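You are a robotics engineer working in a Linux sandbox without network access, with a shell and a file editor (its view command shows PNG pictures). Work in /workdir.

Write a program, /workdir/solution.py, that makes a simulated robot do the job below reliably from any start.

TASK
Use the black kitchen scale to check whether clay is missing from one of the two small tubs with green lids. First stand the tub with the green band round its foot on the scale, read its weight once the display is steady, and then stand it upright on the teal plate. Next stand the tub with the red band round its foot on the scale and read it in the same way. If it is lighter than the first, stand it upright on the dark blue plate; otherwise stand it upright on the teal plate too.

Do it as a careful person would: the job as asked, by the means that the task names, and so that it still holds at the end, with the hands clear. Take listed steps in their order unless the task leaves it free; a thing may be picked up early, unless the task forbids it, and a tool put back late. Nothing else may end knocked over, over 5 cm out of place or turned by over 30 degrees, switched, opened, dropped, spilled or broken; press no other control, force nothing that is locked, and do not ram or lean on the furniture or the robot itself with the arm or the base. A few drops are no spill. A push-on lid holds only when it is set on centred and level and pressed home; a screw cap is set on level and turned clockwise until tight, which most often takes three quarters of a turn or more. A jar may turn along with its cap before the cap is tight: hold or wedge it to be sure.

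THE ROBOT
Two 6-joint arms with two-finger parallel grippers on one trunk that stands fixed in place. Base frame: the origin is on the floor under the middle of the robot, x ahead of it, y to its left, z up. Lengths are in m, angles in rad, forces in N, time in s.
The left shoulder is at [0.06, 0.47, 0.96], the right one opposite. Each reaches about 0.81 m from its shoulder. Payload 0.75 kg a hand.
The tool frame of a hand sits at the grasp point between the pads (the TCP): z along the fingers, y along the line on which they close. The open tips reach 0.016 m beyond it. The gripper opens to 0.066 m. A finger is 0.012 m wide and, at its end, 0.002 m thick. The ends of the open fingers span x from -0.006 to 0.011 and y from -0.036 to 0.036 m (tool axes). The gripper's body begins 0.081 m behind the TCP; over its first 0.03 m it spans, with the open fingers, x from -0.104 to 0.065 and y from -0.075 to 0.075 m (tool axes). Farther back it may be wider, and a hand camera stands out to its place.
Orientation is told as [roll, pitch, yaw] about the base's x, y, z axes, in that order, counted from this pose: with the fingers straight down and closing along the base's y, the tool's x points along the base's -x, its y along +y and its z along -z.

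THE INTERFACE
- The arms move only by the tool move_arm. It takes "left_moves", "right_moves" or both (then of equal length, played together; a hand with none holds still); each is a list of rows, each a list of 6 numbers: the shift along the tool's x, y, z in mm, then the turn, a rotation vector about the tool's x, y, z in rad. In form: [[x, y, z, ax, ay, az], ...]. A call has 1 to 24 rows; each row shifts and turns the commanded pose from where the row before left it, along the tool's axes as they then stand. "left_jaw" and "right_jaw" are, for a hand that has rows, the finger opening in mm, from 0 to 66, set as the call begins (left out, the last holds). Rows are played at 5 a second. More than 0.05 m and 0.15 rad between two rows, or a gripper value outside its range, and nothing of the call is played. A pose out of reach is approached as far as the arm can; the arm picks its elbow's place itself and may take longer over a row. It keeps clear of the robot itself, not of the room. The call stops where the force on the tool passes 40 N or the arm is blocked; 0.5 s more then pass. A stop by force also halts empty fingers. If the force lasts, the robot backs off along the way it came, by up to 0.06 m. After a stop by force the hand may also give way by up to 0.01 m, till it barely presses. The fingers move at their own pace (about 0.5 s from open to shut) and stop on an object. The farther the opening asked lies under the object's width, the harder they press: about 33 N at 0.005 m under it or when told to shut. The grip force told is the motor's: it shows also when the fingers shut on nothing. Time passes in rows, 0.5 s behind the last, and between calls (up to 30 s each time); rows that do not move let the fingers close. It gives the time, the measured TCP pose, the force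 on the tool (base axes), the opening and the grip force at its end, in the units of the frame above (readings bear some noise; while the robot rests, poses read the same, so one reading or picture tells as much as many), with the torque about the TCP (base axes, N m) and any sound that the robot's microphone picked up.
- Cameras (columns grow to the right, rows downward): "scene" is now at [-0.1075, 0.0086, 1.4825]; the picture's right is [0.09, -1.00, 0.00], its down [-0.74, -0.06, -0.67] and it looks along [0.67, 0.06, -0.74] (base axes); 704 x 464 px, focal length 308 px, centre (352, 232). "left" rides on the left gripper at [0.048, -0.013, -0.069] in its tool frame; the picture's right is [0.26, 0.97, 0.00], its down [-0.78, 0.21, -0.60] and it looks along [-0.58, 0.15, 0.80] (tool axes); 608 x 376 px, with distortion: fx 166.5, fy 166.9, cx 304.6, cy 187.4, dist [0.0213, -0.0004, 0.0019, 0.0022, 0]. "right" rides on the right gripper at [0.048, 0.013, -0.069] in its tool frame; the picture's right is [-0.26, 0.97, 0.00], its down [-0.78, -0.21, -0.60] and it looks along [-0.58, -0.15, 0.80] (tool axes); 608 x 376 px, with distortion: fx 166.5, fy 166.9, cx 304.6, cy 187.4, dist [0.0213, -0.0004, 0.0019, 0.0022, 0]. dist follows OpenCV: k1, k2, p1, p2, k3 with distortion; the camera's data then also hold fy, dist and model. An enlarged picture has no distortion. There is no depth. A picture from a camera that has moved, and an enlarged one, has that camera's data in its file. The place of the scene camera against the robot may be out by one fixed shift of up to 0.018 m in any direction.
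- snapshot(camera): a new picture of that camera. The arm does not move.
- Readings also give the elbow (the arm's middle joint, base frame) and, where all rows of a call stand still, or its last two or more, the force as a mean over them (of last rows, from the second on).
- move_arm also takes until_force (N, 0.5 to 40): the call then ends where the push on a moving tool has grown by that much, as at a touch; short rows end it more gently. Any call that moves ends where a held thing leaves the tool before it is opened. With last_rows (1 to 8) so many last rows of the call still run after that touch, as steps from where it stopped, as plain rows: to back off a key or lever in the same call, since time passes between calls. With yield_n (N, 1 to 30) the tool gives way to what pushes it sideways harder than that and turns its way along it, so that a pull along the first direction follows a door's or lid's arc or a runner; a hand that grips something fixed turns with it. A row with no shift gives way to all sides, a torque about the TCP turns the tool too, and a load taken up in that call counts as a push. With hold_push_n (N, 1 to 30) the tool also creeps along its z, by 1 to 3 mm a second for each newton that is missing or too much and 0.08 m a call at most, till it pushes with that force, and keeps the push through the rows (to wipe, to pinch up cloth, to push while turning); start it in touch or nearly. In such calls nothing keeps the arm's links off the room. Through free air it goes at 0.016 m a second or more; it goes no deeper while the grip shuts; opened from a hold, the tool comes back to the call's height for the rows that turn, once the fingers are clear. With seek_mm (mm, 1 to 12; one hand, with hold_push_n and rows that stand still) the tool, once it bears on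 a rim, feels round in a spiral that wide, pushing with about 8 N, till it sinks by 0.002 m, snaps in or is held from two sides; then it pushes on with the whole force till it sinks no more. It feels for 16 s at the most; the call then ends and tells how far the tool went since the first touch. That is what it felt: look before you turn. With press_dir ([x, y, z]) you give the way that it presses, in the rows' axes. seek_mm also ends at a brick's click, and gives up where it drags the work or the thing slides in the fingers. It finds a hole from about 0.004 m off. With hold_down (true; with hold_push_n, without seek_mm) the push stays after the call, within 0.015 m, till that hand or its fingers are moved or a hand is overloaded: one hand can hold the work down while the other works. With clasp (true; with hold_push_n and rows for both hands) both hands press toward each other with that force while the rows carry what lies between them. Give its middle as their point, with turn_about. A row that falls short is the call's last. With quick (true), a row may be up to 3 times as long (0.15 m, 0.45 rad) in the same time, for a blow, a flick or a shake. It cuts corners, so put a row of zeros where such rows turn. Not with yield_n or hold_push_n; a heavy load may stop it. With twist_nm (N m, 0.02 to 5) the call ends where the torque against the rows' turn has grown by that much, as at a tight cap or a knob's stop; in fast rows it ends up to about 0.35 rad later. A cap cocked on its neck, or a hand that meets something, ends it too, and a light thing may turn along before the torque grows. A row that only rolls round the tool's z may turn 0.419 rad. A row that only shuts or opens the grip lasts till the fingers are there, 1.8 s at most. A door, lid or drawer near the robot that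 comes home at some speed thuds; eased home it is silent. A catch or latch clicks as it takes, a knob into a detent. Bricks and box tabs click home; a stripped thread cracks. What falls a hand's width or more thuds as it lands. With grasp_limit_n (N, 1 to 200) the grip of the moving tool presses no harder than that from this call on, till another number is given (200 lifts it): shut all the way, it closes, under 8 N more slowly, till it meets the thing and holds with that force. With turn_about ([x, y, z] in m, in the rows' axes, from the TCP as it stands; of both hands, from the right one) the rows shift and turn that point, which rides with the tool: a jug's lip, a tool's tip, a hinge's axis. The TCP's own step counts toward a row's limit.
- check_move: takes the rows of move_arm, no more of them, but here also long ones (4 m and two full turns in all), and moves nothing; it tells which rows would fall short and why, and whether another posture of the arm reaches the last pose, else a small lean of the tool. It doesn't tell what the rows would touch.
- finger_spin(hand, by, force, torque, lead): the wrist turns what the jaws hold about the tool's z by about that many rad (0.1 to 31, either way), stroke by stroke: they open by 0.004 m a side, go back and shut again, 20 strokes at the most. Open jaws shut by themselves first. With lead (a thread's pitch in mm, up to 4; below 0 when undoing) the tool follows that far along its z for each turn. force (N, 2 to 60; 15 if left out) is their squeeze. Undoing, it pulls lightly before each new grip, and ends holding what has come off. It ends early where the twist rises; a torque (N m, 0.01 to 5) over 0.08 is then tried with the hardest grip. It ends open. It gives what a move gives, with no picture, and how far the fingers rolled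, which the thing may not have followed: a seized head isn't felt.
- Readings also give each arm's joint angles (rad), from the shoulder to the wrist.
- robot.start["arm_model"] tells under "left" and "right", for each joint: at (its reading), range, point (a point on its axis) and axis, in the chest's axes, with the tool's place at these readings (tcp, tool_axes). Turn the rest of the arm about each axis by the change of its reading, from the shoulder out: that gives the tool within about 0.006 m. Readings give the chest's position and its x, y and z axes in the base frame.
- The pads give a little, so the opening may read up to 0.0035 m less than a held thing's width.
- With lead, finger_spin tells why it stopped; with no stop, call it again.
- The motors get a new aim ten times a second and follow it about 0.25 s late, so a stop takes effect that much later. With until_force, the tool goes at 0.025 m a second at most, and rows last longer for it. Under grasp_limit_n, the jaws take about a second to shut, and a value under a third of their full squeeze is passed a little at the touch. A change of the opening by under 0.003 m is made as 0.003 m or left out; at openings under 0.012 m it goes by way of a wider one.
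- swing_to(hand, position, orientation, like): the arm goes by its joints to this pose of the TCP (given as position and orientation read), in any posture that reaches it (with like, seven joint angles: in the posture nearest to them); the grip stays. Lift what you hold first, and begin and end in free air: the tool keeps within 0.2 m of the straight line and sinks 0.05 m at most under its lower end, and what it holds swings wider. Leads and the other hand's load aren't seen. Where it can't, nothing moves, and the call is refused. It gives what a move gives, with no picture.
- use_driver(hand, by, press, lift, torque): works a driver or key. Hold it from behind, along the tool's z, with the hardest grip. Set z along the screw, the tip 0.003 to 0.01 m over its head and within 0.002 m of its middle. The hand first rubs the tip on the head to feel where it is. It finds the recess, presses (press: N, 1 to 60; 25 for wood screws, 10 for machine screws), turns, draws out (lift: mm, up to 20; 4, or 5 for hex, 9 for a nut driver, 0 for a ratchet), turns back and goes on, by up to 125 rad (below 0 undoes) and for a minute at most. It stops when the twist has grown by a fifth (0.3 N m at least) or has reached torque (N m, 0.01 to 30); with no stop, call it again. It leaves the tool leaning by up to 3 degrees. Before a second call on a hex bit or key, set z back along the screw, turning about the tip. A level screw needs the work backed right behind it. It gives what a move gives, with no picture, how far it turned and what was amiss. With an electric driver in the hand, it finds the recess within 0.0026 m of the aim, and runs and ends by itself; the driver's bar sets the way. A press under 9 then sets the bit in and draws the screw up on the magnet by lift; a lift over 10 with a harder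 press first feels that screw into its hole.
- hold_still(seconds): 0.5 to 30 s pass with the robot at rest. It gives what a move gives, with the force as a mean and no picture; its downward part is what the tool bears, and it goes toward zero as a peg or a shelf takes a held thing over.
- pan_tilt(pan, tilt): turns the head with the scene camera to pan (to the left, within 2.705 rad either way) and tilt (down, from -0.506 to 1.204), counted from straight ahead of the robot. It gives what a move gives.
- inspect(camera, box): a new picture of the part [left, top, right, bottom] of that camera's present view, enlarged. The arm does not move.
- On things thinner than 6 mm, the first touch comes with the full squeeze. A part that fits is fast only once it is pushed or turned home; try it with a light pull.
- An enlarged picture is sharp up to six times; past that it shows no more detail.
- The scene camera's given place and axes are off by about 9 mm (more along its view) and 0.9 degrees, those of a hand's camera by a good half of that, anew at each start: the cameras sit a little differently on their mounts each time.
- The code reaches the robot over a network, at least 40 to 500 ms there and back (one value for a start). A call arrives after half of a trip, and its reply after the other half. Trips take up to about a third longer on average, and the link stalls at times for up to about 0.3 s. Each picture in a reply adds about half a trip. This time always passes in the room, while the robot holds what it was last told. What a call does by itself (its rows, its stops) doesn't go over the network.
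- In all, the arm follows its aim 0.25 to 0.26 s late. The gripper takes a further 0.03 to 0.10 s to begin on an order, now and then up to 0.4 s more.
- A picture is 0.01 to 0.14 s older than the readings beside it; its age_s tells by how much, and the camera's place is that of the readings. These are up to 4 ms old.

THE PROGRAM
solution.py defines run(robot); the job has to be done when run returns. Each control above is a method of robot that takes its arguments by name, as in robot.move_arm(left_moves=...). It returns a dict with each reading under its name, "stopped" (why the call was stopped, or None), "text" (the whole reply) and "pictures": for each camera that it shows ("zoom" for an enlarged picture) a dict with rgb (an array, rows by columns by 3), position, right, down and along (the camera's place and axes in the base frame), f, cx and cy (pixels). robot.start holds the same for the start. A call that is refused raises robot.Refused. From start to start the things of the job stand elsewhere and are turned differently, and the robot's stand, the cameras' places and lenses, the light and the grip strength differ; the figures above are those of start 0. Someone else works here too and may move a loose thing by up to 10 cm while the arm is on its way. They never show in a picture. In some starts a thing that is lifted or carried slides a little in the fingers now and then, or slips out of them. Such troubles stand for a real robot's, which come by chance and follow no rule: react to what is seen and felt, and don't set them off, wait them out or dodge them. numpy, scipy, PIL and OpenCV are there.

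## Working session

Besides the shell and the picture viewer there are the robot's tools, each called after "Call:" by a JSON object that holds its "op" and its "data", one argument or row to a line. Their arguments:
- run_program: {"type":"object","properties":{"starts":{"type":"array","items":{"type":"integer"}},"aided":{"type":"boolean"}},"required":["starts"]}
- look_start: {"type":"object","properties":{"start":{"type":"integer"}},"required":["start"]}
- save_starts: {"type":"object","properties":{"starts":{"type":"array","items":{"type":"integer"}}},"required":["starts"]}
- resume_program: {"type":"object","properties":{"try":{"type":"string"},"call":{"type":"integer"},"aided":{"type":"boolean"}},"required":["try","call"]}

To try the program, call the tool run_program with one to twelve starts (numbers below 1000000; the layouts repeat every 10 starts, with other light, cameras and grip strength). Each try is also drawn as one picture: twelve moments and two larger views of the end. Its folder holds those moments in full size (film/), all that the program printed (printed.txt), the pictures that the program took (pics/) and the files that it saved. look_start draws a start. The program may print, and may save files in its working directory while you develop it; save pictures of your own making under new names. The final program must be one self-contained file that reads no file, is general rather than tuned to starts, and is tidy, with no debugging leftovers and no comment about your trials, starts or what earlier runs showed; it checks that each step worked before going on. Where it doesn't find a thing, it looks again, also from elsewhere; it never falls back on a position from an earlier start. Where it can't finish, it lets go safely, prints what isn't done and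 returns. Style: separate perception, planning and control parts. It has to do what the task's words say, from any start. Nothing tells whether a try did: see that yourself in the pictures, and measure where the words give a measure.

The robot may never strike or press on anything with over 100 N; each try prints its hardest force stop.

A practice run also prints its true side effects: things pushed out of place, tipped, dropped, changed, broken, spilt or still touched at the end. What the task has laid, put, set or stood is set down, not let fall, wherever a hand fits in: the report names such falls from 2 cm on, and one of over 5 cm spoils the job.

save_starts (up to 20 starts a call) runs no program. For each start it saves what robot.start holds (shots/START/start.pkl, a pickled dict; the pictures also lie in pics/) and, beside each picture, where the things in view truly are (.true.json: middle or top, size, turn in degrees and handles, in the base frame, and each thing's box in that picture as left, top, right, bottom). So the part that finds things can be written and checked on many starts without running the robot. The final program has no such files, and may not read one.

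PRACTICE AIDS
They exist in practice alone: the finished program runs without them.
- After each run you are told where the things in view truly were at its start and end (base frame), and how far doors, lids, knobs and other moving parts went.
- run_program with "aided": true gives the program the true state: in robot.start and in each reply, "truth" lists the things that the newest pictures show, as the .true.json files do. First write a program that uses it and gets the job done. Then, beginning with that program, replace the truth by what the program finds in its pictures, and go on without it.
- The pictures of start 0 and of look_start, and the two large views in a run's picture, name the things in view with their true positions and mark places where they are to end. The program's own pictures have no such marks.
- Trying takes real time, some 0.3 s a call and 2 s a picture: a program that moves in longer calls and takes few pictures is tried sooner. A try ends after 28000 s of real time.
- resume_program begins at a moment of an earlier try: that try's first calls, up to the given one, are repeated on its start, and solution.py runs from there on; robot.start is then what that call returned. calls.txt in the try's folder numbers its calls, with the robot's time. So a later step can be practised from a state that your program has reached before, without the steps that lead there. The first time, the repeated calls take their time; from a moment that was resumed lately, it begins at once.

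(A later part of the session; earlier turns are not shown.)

Call:
{"op": "run_program", "data": {
  "starts": [100,101,102,103,104,105,106,107,108,109]
}}

```text
start 100: the program ran to its end; ended at 216 s after 244 calls; force stops 0; side effects: none; picture: runs/016_start100/film.png
truly, at the start (base frame, m): modelling clay tub middle [0.38, 0.19, 0.929], turned 90.0 degrees; kitchen scale pan top [0.43, 0.012, 0.918], turned -180.0 degrees; side plate middle [0.375, 0.369, 0.911], turned -5.0 degrees; modelling clay tub middle [0.38, -0.12, 0.929], turned 90.0 degrees; side plate middle [0.43, -0.25, 0.911], turned 90.0 degrees; lid middle [0.38, -0.12, 0.956], turned 90.0 degrees; lid middle [0.38, 0.19, 0.956], turned 90.0 degrees; kitchen scale tare button middle [0.375, 0.116, 0.919], slid to -0.0 (shut 0.0, open 0.002); kitchen scale middle [0.43, 0.03, 0.909], turned -180.0 degrees; rice cooker heat dial middle [0.583, 0.11, 0.952], turned to 210.0 degrees (shut 210.0, open 0.0); slow cooker heat dial middle [0.583, -0.32, 0.952], turned to 210.0 degrees (shut 210.0, open 0.0); side plate middle [0.435, -0.45, 0.911], turned 90.0 degrees; utensil drawer middle [0.531, -0.078, 0.745], slid to 0.0 (shut 0.0, open 0.39)
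truly, at the end (base frame, m): modelling clay tub middle [0.374, 0.369, 0.934], turned 113.0 degrees; kitchen scale pan top [0.43, 0.012, 0.918], turned -180.0 degrees; side plate middle [0.375, 0.369, 0.911], turned -5.0 degrees; modelling clay tub middle [0.43, -0.249, 0.934], turned 74.0 degrees; side plate middle [0.43, -0.25, 0.911], turned 90.0 degrees; crust crumb middle [0.395, -0.58, 0.903], turned 165.0 degrees; lid middle [0.374, 0.369, 0.961], turned 113.0 degrees; crust crumb middle [0.41, -0.625, 0.903], turned 50.0 degrees; crust crumb middle [0.44, -0.6, 0.903], turned 100.0 degrees; side plate middle [0.435, -0.45, 0.911], turned 90.0 degrees; sponge middle [0.41, 0.67, 0.916]; crust crumb middle [0.455, -0.64, 0.903], turned -140.0 degrees; stirring stick middle [0.366, -0.75, 0.904], turned 90.0 degrees; stand mixer beater middle [0.6, 0.52, 1.031], turned to 0.0 degrees (shut 0.0, open 180.0); mixer bowl middle [0.6, 0.502, 1.016], turned -90.0 degrees; cereal bowl middle [0.45, -0.8, 0.929], turned 90.0 degrees
truly, parts that move: kitchen scale tare button slides from 0 (shut) to 2 (open) mm: -0 at the start, -0 to -0 on the way, -0 at the end; rice cooker heat dial turns from 210 (shut) to 0 (open) degrees: 210 at the start, 210 to 210 on the way, 210 at the end; slow cooker heat dial turns from 210 (shut) to 0 (open) degrees: 210 at the start, 210 to 210 on the way, 210 at the end; utensil drawer slides from 0 (shut) to 390 (open) mm: 0 at the start, 0 to 0 on the way, 0 at the end; stand mixer head turns from 0 (shut) to 50 (open) degrees: -0 at the start, -0 to -0 on the way, -0 at the end; stand mixer beater turns from 0 (shut) to 180 (open) degrees: 0 at the start, 0 to 0 on the way, 0 at the end; left top counter drawer slides from 0 (shut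) to 390 (open) mm: 0 at the start, 0 to 0 on the way, 0 at the end; gadget drawer slides from 0 (shut) to 390 (open) mm: 0 at the start, 0 to 0 on the way, 0 at the end
The green-banded tub weighs 106 g.
The red-banded tub weighs 36 g.
Done: the green-banded tub stands on the teal plate, and the red-banded one on the blue plate.

start 101: the program ran to its end; ended at 215 s after 255 calls; force stops 0; side effects: none; picture: runs/016_start101/film.png
truly, at the start (base frame, m): modelling clay tub middle [0.38, 0.24, 0.929], turned 90.0 degrees; kitchen scale pan top [0.43, 0.062, 0.918], turned -180.0 degrees; side plate middle [0.385, 0.463, 0.911], turned 5.0 degrees; modelling clay tub middle [0.38, -0.07, 0.929], turned 90.0 degrees; side plate middle [0.43, -0.2, 0.911], turned 90.0 degrees; lid middle [0.38, 0.24, 0.956], turned 90.0 degrees; kitchen scale tare button middle [0.375, 0.166, 0.919], slid to -0.0 (shut 0.0, open 0.002); crust crumb middle [0.395, -0.53, 0.903], turned 165.0 degrees; side plate middle [0.435, -0.4, 0.911], turned 90.0 degrees; crust crumb middle [0.41, -0.575, 0.903], turned 50.0 degrees; kitchen scale middle [0.43, 0.08, 0.909], turned -180.0 degrees; crust crumb middle [0.44, -0.55, 0.903], turned 100.0 degrees; crust crumb middle [0.455, -0.59, 0.903], turned -140.0 degrees; lid middle [0.38, -0.07, 0.956], turned 90.0 degrees; stirring stick middle [0.366, -0.7, 0.904], turned 90.0 degrees; rice cooker heat dial middle [0.583, 0.16, 0.952], turned to 210.0 degrees (shut 210.0, open 0.0)
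truly, at the end (base frame, m): modelling clay tub middle [0.388, 0.471, 0.934], turned 127.0 degrees; kitchen scale pan top [0.43, 0.062, 0.918], turned 180.0 degrees; side plate middle [0.385, 0.463, 0.911], turned 5.0 degrees; modelling clay tub middle [0.484, -0.195, 0.934], turned 81.0 degrees; side plate middle [0.485, -0.191, 0.911], turned 92.0 degrees; lid middle [0.388, 0.471, 0.961], turned 127.0 degrees; crust crumb middle [0.395, -0.53, 0.903], turned 165.0 degrees; crust crumb middle [0.41, -0.575, 0.903], turned 50.0 degrees; crust crumb middle [0.44, -0.55, 0.903], turned 100.0 degrees; crust crumb middle [0.455, -0.59, 0.903], turned -140.0 degrees; stirring stick middle [0.366, -0.7, 0.904], turned 90.0 degrees; side plate middle [0.435, -0.4, 0.911], turned 90.0 degrees; sponge middle [0.41, 0.72, 0.916]; cereal bowl middle [0.45, -0.75, 0.929], turned 90.0 degrees; stand mixer beater middle [0.6, 0.57, 1.031], turned to 0.0 degrees (shut 0.0, open 180.0); mixer bowl middle [0.6, 0.552, 1.016], turned -90.0 degrees
truly, parts that move: kitchen scale tare button slides from 0 (shut) to 2 (open) mm: -0 at the start, -0 to -0 on the way, -0 at the end; rice cooker heat dial turns from 210 (shut) to 0 (open) degrees: 210 at the start, 210 to 210 on the way, 210 at the end; stand mixer beater turns from 0 (shut) to 180 (open) degrees: 0 at the start, 0 to 0 on the way, 0 at the end; utensil drawer slides from 0 (shut) to 390 (open) mm: 0 at the start, 0 to 0 on the way, 0 at the end; sandwich press plate turns from 0 (shut) to 100 (open) degrees: -0 at the start, -0 to -0 on the way, -0 at the end; left top counter drawer slides from 0 (shut) to 390 (open) mm: 0 at the start, 0 to 0 on the way, 0 at the end; slow cooker heat dial turns from 210 (shut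) to 0 (open) degrees: 210 at the start, 210 to 210 on the way, 210 at the end
The green-banded tub weighs 106 g.
The red-banded tub weighs 36 g.
Done: the green-banded tub stands on the teal plate, and the red-banded one on the blue plate.

start 102: the program ran to its end; ended at 220 s after 260 calls; force stops 0; side effects: none; picture: runs/016_start102/film.png
truly, at the start (base frame, m): modelling clay tub middle [0.38, 0.24, 0.929], turned 90.0 degrees; kitchen scale pan top [0.43, 0.062, 0.918], turned -180.0 degrees; side plate middle [0.377, 0.415, 0.911], turned 4.0 degrees; modelling clay tub middle [0.38, -0.07, 0.929], turned 90.0 degrees; side plate middle [0.43, -0.2, 0.911], turned 90.0 degrees; lid middle [0.38, 0.24, 0.956], turned 90.0 degrees; lid middle [0.38, -0.07, 0.956], turned 90.0 degrees; kitchen scale tare button middle [0.375, 0.166, 0.919], slid to -0.0 (shut 0.0, open 0.002); kitchen scale middle [0.43, 0.08, 0.909], turned -180.0 degrees; rice cooker heat dial middle [0.583, 0.16, 0.952], turned to 210.0 degrees (shut 210.0, open 0.0); slow cooker heat dial middle [0.583, -0.27, 0.952], turned to 210.0 degrees (shut 210.0, open 0.0); rice cooker lid middle [0.713, 0.16, 1.115], turned -90.0 degrees; side plate middle [0.435, -0.4, 0.911], turned 90.0 degrees; utensil drawer middle [0.531, -0.027, 0.745], slid to 0.0 (shut 0.0, open 0.39); rice cooker middle [0.713, 0.16, 0.995], turned -90.0 degrees
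truly, at the end (base frame, m): modelling clay tub middle [0.375, 0.413, 0.934], turned 116.0 degrees; kitchen scale pan top [0.43, 0.062, 0.918], turned -180.0 degrees; side plate middle [0.377, 0.415, 0.911], turned 4.0 degrees; modelling clay tub middle [0.436, -0.199, 0.934], turned 83.0 degrees; side plate middle [0.43, -0.2, 0.911], turned 90.0 degrees; lid middle [0.375, 0.413, 0.961], turned 116.0 degrees; crust crumb middle [0.395, -0.53, 0.903], turned 165.0 degrees; crust crumb middle [0.41, -0.575, 0.903], turned 50.0 degrees; crust crumb middle [0.44, -0.55, 0.903], turned 100.0 degrees; crust crumb middle [0.455, -0.59, 0.903], turned -140.0 degrees; stirring stick middle [0.366, -0.7, 0.904], turned 90.0 degrees; side plate middle [0.435, -0.4, 0.911], turned 90.0 degrees; sponge middle [0.41, 0.72, 0.916]; cereal bowl middle [0.45, -0.75, 0.929], turned 90.0 degrees; stand mixer beater middle [0.6, 0.57, 1.031], turned to 0.0 degrees (shut 0.0, open 180.0); mixer bowl middle [0.6, 0.552, 1.016], turned -90.0 degrees
truly, parts that move: kitchen scale tare button slides from 0 (shut) to 2 (open) mm: -0 at the start, -0 to -0 on the way, -0 at the end; rice cooker heat dial turns from 210 (shut) to 0 (open) degrees: 210 at the start, 210 to 210 on the way, 210 at the end; slow cooker heat dial turns from 210 (shut) to 0 (open) degrees: 210 at the start, 210 to 210 on the way, 210 at the end; utensil drawer slides from 0 (shut) to 390 (open) mm: 0 at the start, 0 to 0 on the way, 0 at the end; stand mixer head turns from 0 (shut) to 50 (open) degrees: -0 at the start, -0 to -0 on the way, -0 at the end; stand mixer beater turns from 0 (shut) to 180 (open) degrees: 0 at the start, 0 to 0 on the way, 0 at the end; sandwich press plate turns from 0 (shut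) to 100 (open) degrees: -0 at the start, -0 to -0 on the way, -0 at the end; left top counter drawer slides from 0 (shut) to 390 (open) mm: 0 at the start, 0 to 0 on the way, 0 at the end
The green-banded tub weighs 106 g.
The red-banded tub weighs 36 g.
Done: the green-banded tub stands on the teal plate, and the red-banded one on the blue plate.

start 103: the program ran to its end; ended at 221 s after 255 calls; force stops 0; side effects: none; picture: runs/016_start103/film.png
truly, at the start (base frame, m): modelling clay tub middle [0.38, 0.24, 0.929], turned 90.0 degrees; kitchen scale pan top [0.43, 0.062, 0.918], turned -180.0 degrees; side plate middle [0.377, 0.446, 0.911], turned 3.0 degrees; modelling clay tub middle [0.38, -0.07, 0.929], turned 90.0 degrees; side plate middle [0.43, -0.2, 0.911], turned 90.0 degrees; lid middle [0.38, -0.07, 0.956], turned 90.0 degrees; lid middle [0.38, 0.24, 0.956], turned 90.0 degrees; kitchen scale tare button middle [0.375, 0.166, 0.919], slid to -0.0 (shut 0.0, open 0.002); kitchen scale middle [0.43, 0.08, 0.909], turned -180.0 degrees; rice cooker heat dial middle [0.583, 0.16, 0.952], turned to 210.0 degrees (shut 210.0, open 0.0); slow cooker heat dial middle [0.583, -0.27, 0.952], turned to 210.0 degrees (shut 210.0, open 0.0); utensil drawer middle [0.531, -0.028, 0.745], slid to 0.0 (shut 0.0, open 0.39); side plate middle [0.435, -0.4, 0.911], turned 90.0 degrees; rice cooker lid middle [0.713, 0.16, 1.115], turned -90.0 degrees
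truly, at the end (base frame, m): modelling clay tub middle [0.376, 0.449, 0.934], turned 122.0 degrees; kitchen scale pan top [0.43, 0.062, 0.918], turned -180.0 degrees; side plate middle [0.377, 0.446, 0.911], turned 3.0 degrees; modelling clay tub middle [0.435, -0.197, 0.934], turned 84.0 degrees; side plate middle [0.43, -0.2, 0.911], turned 90.0 degrees; lid middle [0.376, 0.449, 0.961], turned 122.0 degrees; crust crumb middle [0.395, -0.53, 0.903], turned 165.0 degrees; crust crumb middle [0.41, -0.575, 0.903], turned 50.0 degrees; crust crumb middle [0.44, -0.55, 0.903], turned 100.0 degrees; stirring stick middle [0.366, -0.7, 0.904], turned 90.0 degrees; crust crumb middle [0.455, -0.59, 0.903], turned -140.0 degrees; sponge middle [0.41, 0.72, 0.916]; side plate middle [0.435, -0.4, 0.911], turned 90.0 degrees; cereal bowl middle [0.45, -0.75, 0.929], turned 90.0 degrees; stand mixer beater middle [0.6, 0.57, 1.031], turned to 0.0 degrees (shut 0.0, open 180.0); mixer bowl middle [0.6, 0.552, 1.016], turned -90.0 degrees
truly, parts that move: kitchen scale tare button slides from 0 (shut) to 2 (open) mm: -0 at the start, -0 to -0 on the way, -0 at the end; rice cooker heat dial turns from 210 (shut) to 0 (open) degrees: 210 at the start, 210 to 210 on the way, 210 at the end; slow cooker heat dial turns from 210 (shut) to 0 (open) degrees: 210 at the start, 210 to 210 on the way, 210 at the end; utensil drawer slides from 0 (shut) to 390 (open) mm: 0 at the start, 0 to 0 on the way, 0 at the end; stand mixer beater turns from 0 (shut) to 180 (open) degrees: 0 at the start, 0 to 0 on the way, 0 at the end; stand mixer head turns from 0 (shut) to 50 (open) degrees: -0 at the start, -0 to -0 on the way, -0 at the end; left top counter drawer slides from 0 (shut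) to 390 (open) mm: 0 at the start, 0 to 0 on the way, 0 at the end
The green-banded tub weighs 106 g.
The red-banded tub weighs 36 g.
Done: the green-banded tub stands on the teal plate, and the red-banded one on the blue plate.

start 104: the program ran to its end; ended at 222 s after 248 calls; force stops 0; side effects: none; picture: runs/016_start104/film.png
truly, at the start (base frame, m): modelling clay tub middle [0.43, 0.19, 0.929], turned 90.0 degrees; kitchen scale pan top [0.48, 0.012, 0.918], turned 180.0 degrees; side plate middle [0.419, 0.384, 0.911], turned -89.0 degrees; modelling clay tub middle [0.43, -0.12, 0.929], turned 90.0 degrees; side plate middle [0.48, -0.25, 0.911], turned 90.0 degrees; lid middle [0.43, -0.12, 0.956], turned 90.0 degrees; lid middle [0.43, 0.19, 0.956], turned 90.0 degrees; kitchen scale tare button middle [0.425, 0.116, 0.919], slid to -0.0 (shut 0.0, open 0.002); kitchen scale middle [0.48, 0.03, 0.909], turned 180.0 degrees; rice cooker heat dial middle [0.633, 0.11, 0.952], turned to 210.0 degrees (shut 210.0, open 0.0)
truly, at the end (base frame, m): modelling clay tub middle [0.424, 0.385, 0.934], turned 114.0 degrees; kitchen scale pan top [0.48, 0.012, 0.918], turned 180.0 degrees; side plate middle [0.419, 0.384, 0.911], turned -89.0 degrees; modelling clay tub middle [0.481, -0.253, 0.934], turned 74.0 degrees; side plate middle [0.48, -0.25, 0.911], turned 90.0 degrees; crust crumb middle [0.445, -0.58, 0.903], turned 165.0 degrees; lid middle [0.424, 0.385, 0.961], turned 114.0 degrees; crust crumb middle [0.46, -0.625, 0.903], turned 50.0 degrees; sponge middle [0.46, 0.67, 0.916]; crust crumb middle [0.49, -0.6, 0.903], turned 100.0 degrees; side plate middle [0.485, -0.45, 0.911], turned 90.0 degrees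; crust crumb middle [0.505, -0.64, 0.903], turned -140.0 degrees; stirring stick middle [0.416, -0.75, 0.904], turned 90.0 degrees; cereal bowl middle [0.46, 0.82, 0.929], turned 90.0 degrees; stand mixer beater middle [0.65, 0.52, 1.031], turned to 0.0 degrees (shut 0.0, open 180.0); cereal bowl middle [0.5, -0.8, 0.929], turned 90.0 degrees
truly, parts that move: kitchen scale tare button slides from 0 (shut) to 2 (open) mm: -0 at the start, -0 to -0 on the way, -0 at the end; rice cooker heat dial turns from 210 (shut) to 0 (open) degrees: 210 at the start, 210 to 210 on the way, 210 at the end; stand mixer beater turns from 0 (shut) to 180 (open) degrees: 0 at the start, 0 to 0 on the way, 0 at the end; dishwasher start button slides from 0 (shut) to 2 (open) mm: -0 at the start, -0 to -0 on the way, -0 at the end; slow cooker heat dial turns from 210 (shut) to 0 (open) degrees: 210 at the start, 210 to 210 on the way, 210 at the end; utensil drawer slides from 0 (shut) to 390 (open) mm: 0 at the start, 0 to 0 on the way, 0 at the end; left top counter drawer slides from 0 (shut) to 390 (open) mm: 0 at the start, 0 to 0 on the way, 0 at the end
The green-banded tub weighs 106 g.
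The red-banded tub weighs 36 g.
Done: the green-banded tub stands on the teal plate, and the red-banded one on the blue plate.

start 105: the program ran to its end; ended at 254 s after 247 calls; force stops 0; side effects: none; picture: runs/016_start105/film.png
truly, at the start (base frame, m): modelling clay tub middle [0.38, 0.24, 0.929], turned 90.0 degrees; kitchen scale pan top [0.43, 0.062, 0.918], turned -180.0 degrees; side plate middle [0.373, 0.4, 0.911], turned -88.0 degrees; modelling clay tub middle [0.38, -0.07, 0.929], turned 90.0 degrees; side plate middle [0.43, -0.2, 0.911], turned 90.0 degrees; lid middle [0.38, 0.24, 0.956], turned 90.0 degrees; lid middle [0.38, -0.07, 0.956], turned 90.0 degrees; kitchen scale tare button middle [0.375, 0.166, 0.919], slid to -0.0 (shut 0.0, open 0.002); kitchen scale middle [0.43, 0.08, 0.909], turned -180.0 degrees; rice cooker heat dial middle [0.583, 0.16, 0.952], turned to 210.0 degrees (shut 210.0, open 0.0); slow cooker heat dial middle [0.583, -0.27, 0.952], turned to 210.0 degrees (shut 210.0, open 0.0); rice cooker lid middle [0.713, 0.16, 1.115], turned -90.0 degrees; side plate middle [0.435, -0.4, 0.911], turned 90.0 degrees; rice cooker middle [0.713, 0.16, 0.995], turned -90.0 degrees; utensil drawer middle [0.531, -0.027, 0.745], slid to 0.0 (shut 0.0, open 0.39)
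truly, at the end (base frame, m): modelling clay tub middle [0.37, 0.399, 0.934], turned 115.0 degrees; kitchen scale pan top [0.43, 0.062, 0.918], turned -180.0 degrees; side plate middle [0.373, 0.4, 0.911], turned -88.0 degrees; modelling clay tub middle [0.435, -0.2, 0.934], turned 84.0 degrees; side plate middle [0.43, -0.2, 0.911], turned 90.0 degrees; lid middle [0.37, 0.399, 0.961], turned 115.0 degrees; crust crumb middle [0.395, -0.53, 0.903], turned 165.0 degrees; crust crumb middle [0.41, -0.575, 0.903], turned 50.0 degrees; crust crumb middle [0.44, -0.55, 0.903], turned 100.0 degrees; stirring stick middle [0.366, -0.7, 0.904], turned 90.0 degrees; crust crumb middle [0.455, -0.59, 0.903], turned -140.0 degrees; sponge middle [0.41, 0.72, 0.916]; side plate middle [0.435, -0.4, 0.911], turned 90.0 degrees; cereal bowl middle [0.45, -0.75, 0.929], turned 90.0 degrees; stand mixer beater middle [0.6, 0.57, 1.031], turned to 0.0 degrees (shut 0.0, open 180.0); mixer bowl middle [0.6, 0.552, 1.016], turned -90.0 degrees
truly, parts that move: kitchen scale tare button slides from 0 (shut) to 2 (open) mm: -0 at the start, -0 to -0 on the way, -0 at the end; rice cooker heat dial turns from 210 (shut) to 0 (open) degrees: 210 at the start, 210 to 210 on the way, 210 at the end; slow cooker heat dial turns from 210 (shut) to 0 (open) degrees: 210 at the start, 210 to 210 on the way, 210 at the end; utensil drawer slides from 0 (shut) to 390 (open) mm: 0 at the start, 0 to 0 on the way, 0 at the end; stand mixer head turns from 0 (shut) to 50 (open) degrees: -0 at the start, -0 to -0 on the way, -0 at the end; stand mixer beater turns from 0 (shut) to 180 (open) degrees: 0 at the start, 0 to 0 on the way, 0 at the end; sandwich press plate turns from 0 (shut) to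 100 (open) degrees: -0 at the start, -0 to -0 on the way, -0 at the end; left top counter drawer slides from 0 (shut) to 390 (open) mm: 0 at the start, 0 to 0 on the way, 0 at the end
The green-banded tub weighs 106 g.
The red-banded tub weighs 36 g.
Done: the green-banded tub stands on the teal plate, and the red-banded one on the blue plate.

start 106: the program ran to its end; ended at 241 s after 248 calls; force stops 0; side effects: none; picture: runs/016_start106/film.png
truly, at the start (base frame, m): modelling clay tub middle [0.43, 0.24, 0.929], turned 90.0 degrees; kitchen scale pan top [0.48, 0.062, 0.918], turned -180.0 degrees; side plate middle [0.43, 0.434, 0.911], turned -176.0 degrees; modelling clay tub middle [0.43, -0.07, 0.929], turned 90.0 degrees; side plate middle [0.48, -0.2, 0.911], turned 90.0 degrees; lid middle [0.43, 0.24, 0.956], turned 90.0 degrees; lid middle [0.43, -0.07, 0.956], turned 90.0 degrees; kitchen scale tare button middle [0.425, 0.166, 0.919], slid to -0.0 (shut 0.0, open 0.002); kitchen scale middle [0.48, 0.08, 0.909], turned -180.0 degrees; rice cooker heat dial middle [0.633, 0.16, 0.952], turned to 210.0 degrees (shut 210.0, open 0.0); stand mixer beater middle [0.65, 0.57, 1.031], turned to 0.0 degrees (shut 0.0, open 180.0); mixer bowl middle [0.65, 0.552, 1.016], turned -90.0 degrees; rice cooker lid middle [0.763, 0.16, 1.115], turned -90.0 degrees; slow cooker heat dial middle [0.633, -0.27, 0.952], turned to 210.0 degrees (shut 210.0, open 0.0); rice cooker middle [0.763, 0.16, 0.995], turned -90.0 degrees; side plate middle [0.485, -0.4, 0.911], turned 90.0 degrees
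truly, at the end (base frame, m): modelling clay tub middle [0.429, 0.439, 0.934], turned 116.0 degrees; kitchen scale pan top [0.48, 0.062, 0.918], turned -180.0 degrees; side plate middle [0.43, 0.434, 0.911], turned -176.0 degrees; modelling clay tub middle [0.483, -0.203, 0.934], turned 82.0 degrees; side plate middle [0.48, -0.2, 0.911], turned 90.0 degrees; lid middle [0.429, 0.439, 0.961], turned 116.0 degrees; crust crumb middle [0.445, -0.53, 0.903], turned 165.0 degrees; crust crumb middle [0.46, -0.575, 0.903], turned 50.0 degrees; stirring stick middle [0.416, -0.7, 0.904], turned 90.0 degrees; crust crumb middle [0.49, -0.55, 0.903], turned 100.0 degrees; crust crumb middle [0.505, -0.59, 0.903], turned -140.0 degrees; sponge middle [0.46, 0.72, 0.916]; side plate middle [0.485, -0.4, 0.911], turned 90.0 degrees; cereal bowl middle [0.5, -0.75, 0.929], turned 90.0 degrees; stand mixer beater middle [0.65, 0.57, 1.031], turned to 0.0 degrees (shut 0.0, open 180.0); mixer bowl middle [0.65, 0.552, 1.016], turned -90.0 degrees
truly, parts that move: kitchen scale tare button slides from 0 (shut) to 2 (open) mm: -0 at the start, -0 to -0 on the way, -0 at the end; rice cooker heat dial turns from 210 (shut) to 0 (open) degrees: 210 at the start, 210 to 210 on the way, 210 at the end; stand mixer beater turns from 0 (shut) to 180 (open) degrees: 0 at the start, 0 to 0 on the way, 0 at the end; slow cooker heat dial turns from 210 (shut) to 0 (open) degrees: 210 at the start, 210 to 210 on the way, 210 at the end; stand mixer head turns from 0 (shut) to 50 (open) degrees: -0 at the start, -0 to -0 on the way, -0 at the end; utensil drawer slides from 0 (shut) to 390 (open) mm: 0 at the start, 0 to 0 on the way, 0 at the end; left top counter drawer slides from 0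 (shut) to 390 (open) mm: 0 at the start, 0 to 0 on the way, 0 at the end; gadget drawer slides from 0 (shut) to 390 (open) mm: 0 at the start, 0 to 0 on the way, 0 at the end
The green-banded tub weighs 106 g.
The red-banded tub weighs 36 g.
Done: the green-banded tub stands on the teal plate, and the red-banded one on the blue plate.

start 107: the program ran to its end; ended at 229 s after 246 calls; force stops 0; side effects: none; picture: runs/016_start107/film.png
truly, at the start (base frame, m): modelling clay tub middle [0.38, 0.19, 0.929], turned 90.0 degrees; kitchen scale pan top [0.43, 0.012, 0.918], turned 180.0 degrees; side plate middle [0.379, 0.355, 0.911], turned 94.0 degrees; modelling clay tub middle [0.38, -0.12, 0.929], turned 90.0 degrees; side plate middle [0.43, -0.25, 0.911], turned 90.0 degrees; lid middle [0.38, -0.12, 0.956], turned 90.0 degrees; lid middle [0.38, 0.19, 0.956], turned 90.0 degrees; kitchen scale tare button middle [0.375, 0.116, 0.919], slid to -0.0 (shut 0.0, open 0.002); kitchen scale middle [0.43, 0.03, 0.909], turned 180.0 degrees; rice cooker heat dial middle [0.583, 0.11, 0.952], turned to 210.0 degrees (shut 210.0, open 0.0); slow cooker heat dial middle [0.583, -0.32, 0.952], turned to 210.0 degrees (shut 210.0, open 0.0); utensil drawer middle [0.531, -0.078, 0.745], slid to 0.0 (shut 0.0, open 0.39); rice cooker lid middle [0.713, 0.11, 1.115], turned -90.0 degrees
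truly, at the end (base frame, m): modelling clay tub middle [0.378, 0.357, 0.934], turned 110.0 degrees; kitchen scale pan top [0.43, 0.012, 0.918], turned 180.0 degrees; side plate middle [0.379, 0.355, 0.911], turned 94.0 degrees; modelling clay tub middle [0.433, -0.256, 0.934], turned 70.0 degrees; side plate middle [0.43, -0.25, 0.911], turned 90.0 degrees; crust crumb middle [0.395, -0.58, 0.903], turned 165.0 degrees; crust crumb middle [0.41, -0.625, 0.903], turned 50.0 degrees; lid middle [0.378, 0.357, 0.961], turned 110.0 degrees; sponge middle [0.41, 0.67, 0.916]; crust crumb middle [0.44, -0.6, 0.903], turned 100.0 degrees; side plate middle [0.435, -0.45, 0.911], turned 90.0 degrees; crust crumb middle [0.455, -0.64, 0.903], turned -140.0 degrees; stirring stick middle [0.366, -0.75, 0.904], turned 90.0 degrees; stand mixer beater middle [0.6, 0.52, 1.031], turned to 0.0 degrees (shut 0.0, open 180.0); mixer bowl middle [0.6, 0.502, 1.016], turned -90.0 degrees; cereal bowl middle [0.41, 0.82, 0.929], turned 90.0 degrees
truly, parts that move: kitchen scale tare button slides from 0 (shut) to 2 (open) mm: -0 at the start, -0 to -0 on the way, -0 at the end; rice cooker heat dial turns from 210 (shut) to 0 (open) degrees: 210 at the start, 210 to 210 on the way, 210 at the end; slow cooker heat dial turns from 210 (shut) to 0 (open) degrees: 210 at the start, 210 to 210 on the way, 210 at the end; utensil drawer slides from 0 (shut) to 390 (open) mm: 0 at the start, 0 to 0 on the way, 0 at the end; stand mixer beater turns from 0 (shut) to 180 (open) degrees: 0 at the start, 0 to 0 on the way, 0 at the end; stand mixer head turns from 0 (shut) to 50 (open) degrees: -0 at the start, -0 to -0 on the way, -0 at the end; left top counter drawer slides from 0 (shut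) to 390 (open) mm: 0 at the start, 0 to 0 on the way, 0 at the end; gadget drawer slides from 0 (shut) to 390 (open) mm: 0 at the start, 0 to 0 on the way, 0 at the end
The green-banded tub weighs 106 g.
The red-banded tub weighs 36 g.
Done: the green-banded tub stands on the teal plate, and the red-banded one on the blue plate.

start 108: the program ran to its end; ended at 294 s after 251 calls; force stops 0; side effects: none; picture: runs/016_start108/film.png
truly, at the start (base frame, m): modelling clay tub middle [0.43, 0.19, 0.929], turned 90.0 degrees; kitchen scale pan top [0.48, 0.012, 0.918], turned -180.0 degrees; side plate middle [0.48, 0.33, 0.911], turned 90.0 degrees; modelling clay tub middle [0.43, -0.12, 0.929], turned 90.0 degrees; side plate middle [0.48, -0.25, 0.911], turned 90.0 degrees; lid middle [0.43, 0.19, 0.956], turned 90.0 degrees; kitchen scale tare button middle [0.425, 0.116, 0.919], slid to -0.0 (shut 0.0, open 0.002); lid middle [0.43, -0.12, 0.956], turned 90.0 degrees; kitchen scale middle [0.48, 0.03, 0.909], turned -180.0 degrees; rice cooker heat dial middle [0.633, 0.11, 0.952], turned to 210.0 degrees (shut 210.0, open 0.0)
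truly, at the end (base frame, m): modelling clay tub middle [0.48, 0.333, 0.934], turned 109.0 degrees; kitchen scale pan top [0.48, 0.012, 0.918], turned -180.0 degrees; side plate middle [0.48, 0.33, 0.911], turned 90.0 degrees; modelling clay tub middle [0.482, -0.254, 0.934], turned 74.0 degrees; side plate middle [0.48, -0.25, 0.911], turned 90.0 degrees; crust crumb middle [0.445, -0.58, 0.903], turned 165.0 degrees; crust crumb middle [0.46, -0.625, 0.903], turned 50.0 degrees; side plate middle [0.485, -0.45, 0.911], turned 90.0 degrees; crust crumb middle [0.49, -0.6, 0.903], turned 100.0 degrees; sponge middle [0.46, 0.67, 0.916]; crust crumb middle [0.505, -0.64, 0.903], turned -140.0 degrees; stirring stick middle [0.416, -0.75, 0.904], turned 90.0 degrees; lid middle [0.48, 0.333, 0.961], turned 109.0 degrees; lid middle [0.482, -0.254, 0.961], turned 74.0 degrees; stand mixer beater middle [0.65, 0.52, 1.031], turned to 0.0 degrees (shut 0.0, open 180.0); mixer bowl middle [0.65, 0.502, 1.016], turned -90.0 degrees
truly, parts that move: kitchen scale tare button slides from 0 (shut) to 2 (open) mm: -0 at the start, -0 to -0 on the way, -0 at the end; rice cooker heat dial turns from 210 (shut) to 0 (open) degrees: 210 at the start, 210 to 210 on the way, 210 at the end; stand mixer head turns from 0 (shut) to 50 (open) degrees: -0 at the start, -0 to -0 on the way, -0 at the end; stand mixer beater turns from 0 (shut) to 180 (open) degrees: 0 at the start, 0 to 0 on the way, 0 at the end; dishwasher start button slides from 0 (shut) to 2 (open) mm: -0 at the start, -0 to -0 on the way, -0 at the end; utensil drawer slides from 0 (shut) to 390 (open) mm: 0 at the start, 0 to 0 on the way, 0 at the end; slow cooker heat dial turns from 210 (shut) to 0 (open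) degrees: 210 at the start, 210 to 210 on the way, 210 at the end; left top counter drawer slides from 0 (shut) to 390 (open) mm: 0 at the start, 0 to 0 on the way, 0 at the end
The green-banded tub weighs 106 g.
The red-banded tub weighs 36 g.
Done: the green-banded tub stands on the teal plate, and the red-banded one on the blue plate.

start 109: the program ran to its end; ended at 287 s after 254 calls; force stops 0; side effects: none; picture: runs/016_start109/film.png
truly, at the start (base frame, m): modelling clay tub middle [0.38, 0.19, 0.929], turned 90.0 degrees; kitchen scale pan top [0.43, 0.012, 0.918], turned 180.0 degrees; side plate middle [0.386, 0.395, 0.911], turned -177.0 degrees; modelling clay tub middle [0.38, -0.12, 0.929], turned 90.0 degrees; side plate middle [0.43, -0.25, 0.911], turned 90.0 degrees; lid middle [0.38, -0.12, 0.956], turned 90.0 degrees; lid middle [0.38, 0.19, 0.956], turned 90.0 degrees; kitchen scale tare button middle [0.375, 0.116, 0.919], slid to -0.0 (shut 0.0, open 0.002); kitchen scale middle [0.43, 0.03, 0.909], turned 180.0 degrees; rice cooker heat dial middle [0.583, 0.11, 0.952], turned to 210.0 degrees (shut 210.0, open 0.0); slow cooker heat dial middle [0.583, -0.32, 0.952], turned to 210.0 degrees (shut 210.0, open 0.0); rice cooker lid middle [0.713, 0.11, 1.115], turned -90.0 degrees; side plate middle [0.435, -0.45, 0.911], turned 90.0 degrees; utensil drawer middle [0.531, -0.078, 0.745], slid to 0.0 (shut 0.0, open 0.39); rice cooker middle [0.713, 0.11, 0.995], turned -90.0 degrees
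truly, at the end (base frame, m): modelling clay tub middle [0.387, 0.398, 0.934], turned 120.0 degrees; kitchen scale pan top [0.43, 0.012, 0.918], turned -180.0 degrees; side plate middle [0.386, 0.395, 0.911], turned -177.0 degrees; modelling clay tub middle [0.426, -0.252, 0.934], turned 73.0 degrees; side plate middle [0.43, -0.25, 0.911], turned 90.0 degrees; crust crumb middle [0.395, -0.58, 0.903], turned 165.0 degrees; lid middle [0.387, 0.398, 0.961], turned 120.0 degrees; crust crumb middle [0.41, -0.625, 0.903], turned 50.0 degrees; crust crumb middle [0.44, -0.6, 0.903], turned 100.0 degrees; side plate middle [0.435, -0.45, 0.911], turned 90.0 degrees; sponge middle [0.41, 0.67, 0.916]; crust crumb middle [0.455, -0.64, 0.903], turned -140.0 degrees; stirring stick middle [0.366, -0.75, 0.904], turned 90.0 degrees; stand mixer beater middle [0.6, 0.52, 1.031], turned to 0.0 degrees (shut 0.0, open 180.0); mixer bowl middle [0.6, 0.502, 1.016], turned -90.0 degrees; lid middle [0.426, -0.252, 0.961], turned 73.0 degrees
truly, parts that move: kitchen scale tare button slides from 0 (shut) to 2 (open) mm: -0 at the start, -0 to -0 on the way, -0 at the end; rice cooker heat dial turns from 210 (shut) to 0 (open) degrees: 210 at the start, 210 to 210 on the way, 210 at the end; slow cooker heat dial turns from 210 (shut) to 0 (open) degrees: 210 at the start, 210 to 210 on the way, 210 at the end; utensil drawer slides from 0 (shut) to 390 (open) mm: 0 at the start, 0 to 0 on the way, 0 at the end; stand mixer beater turns from 0 (shut) to 180 (open) degrees: 0 at the start, 0 to 0 on the way, 0 at the end; stand mixer head turns from 0 (shut) to 50 (open) degrees: -0 at the start, -0 to -0 on the way, -0 at the end; left top counter drawer slides from 0 (shut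) to 390 (open) mm: 0 at the start, 0 to 0 on the way, 0 at the end; dishwasher start button slides from 0 (shut) to 2 (open) mm: -0 at the start, -0 to -0 on the way, -0 at the end
The green-banded tub weighs 106 g.
The red-banded tub weighs 36 g.
Done: the green-banded tub stands on the teal plate, and the red-banded one on the blue plate.
```

```bash
cd /workdir && cmp solution.py /tmp/final_v1.py && echo same && wc -l solution.py && ls runs | tail -12 && ls runs/016_start101 && for d in runs/016_*; do echo "== $d"; cat $d/printed.txt; done
```

```text
same
974 solution.py
015_start54
015_start55
016_start100
016_start101
016_start102
016_start103
016_start104
016_start105
016_start106
016_start107
016_start108
016_start109
calls.txt
film
film.png
pics
printed.txt
solution.py
== runs/016_start100
The green-banded tub weighs 106 g.
The red-banded tub weighs 36 g.
Done: the green-banded tub stands on the teal plate, and the red-banded one on the blue plate.
== runs/016_start101
The green-banded tub weighs 106 g.
The red-banded tub weighs 36 g.
Done: the green-banded tub stands on the teal plate, and the red-banded one on the blue plate.
== runs/016_start102
The green-banded tub weighs 106 g.
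The red-banded tub weighs 36 g.
Done: the green-banded tub stands on the teal plate, and the red-banded one on the blue plate.
== runs/016_start103
The green-banded tub weighs 106 g.
The red-banded tub weighs 36 g.
Done: the green-banded tub stands on the teal plate, and the red-banded one on the blue plate.
== runs/016_start104
The green-banded tub weighs 106 g.
The red-banded tub weighs 36 g.
Done: the green-banded tub stands on the teal plate, and the red-banded one on the blue plate.
== runs/016_start105
The green-banded tub weighs 106 g.
The red-banded tub weighs 36 g.
Done: the green-banded tub stands on the teal plate, and the red-banded one on the blue plate.
== runs/016_start106
The green-banded tub weighs 106 g.
The red-banded tub weighs 36 g.
Done: the green-banded tub stands on the teal plate, and the red-banded one on the blue plate.
== runs/016_start107
The green-banded tub weighs 106 g.
The red-banded tub weighs 36 g.
Done: the green-banded tub stands on the teal plate, and the red-banded one on the blue plate.
== runs/016_start108
The green-banded tub weighs 106 g.
The red-banded tub weighs 36 g.
Done: the green-banded tub stands on the teal plate, and the red-banded one on the blue plate.
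== runs/016_start109
The green-banded tub weighs 106 g.
The red-banded tub weighs 36 g.
Done: the green-banded tub stands on the teal plate, and the red-banded one on the blue plate.
```

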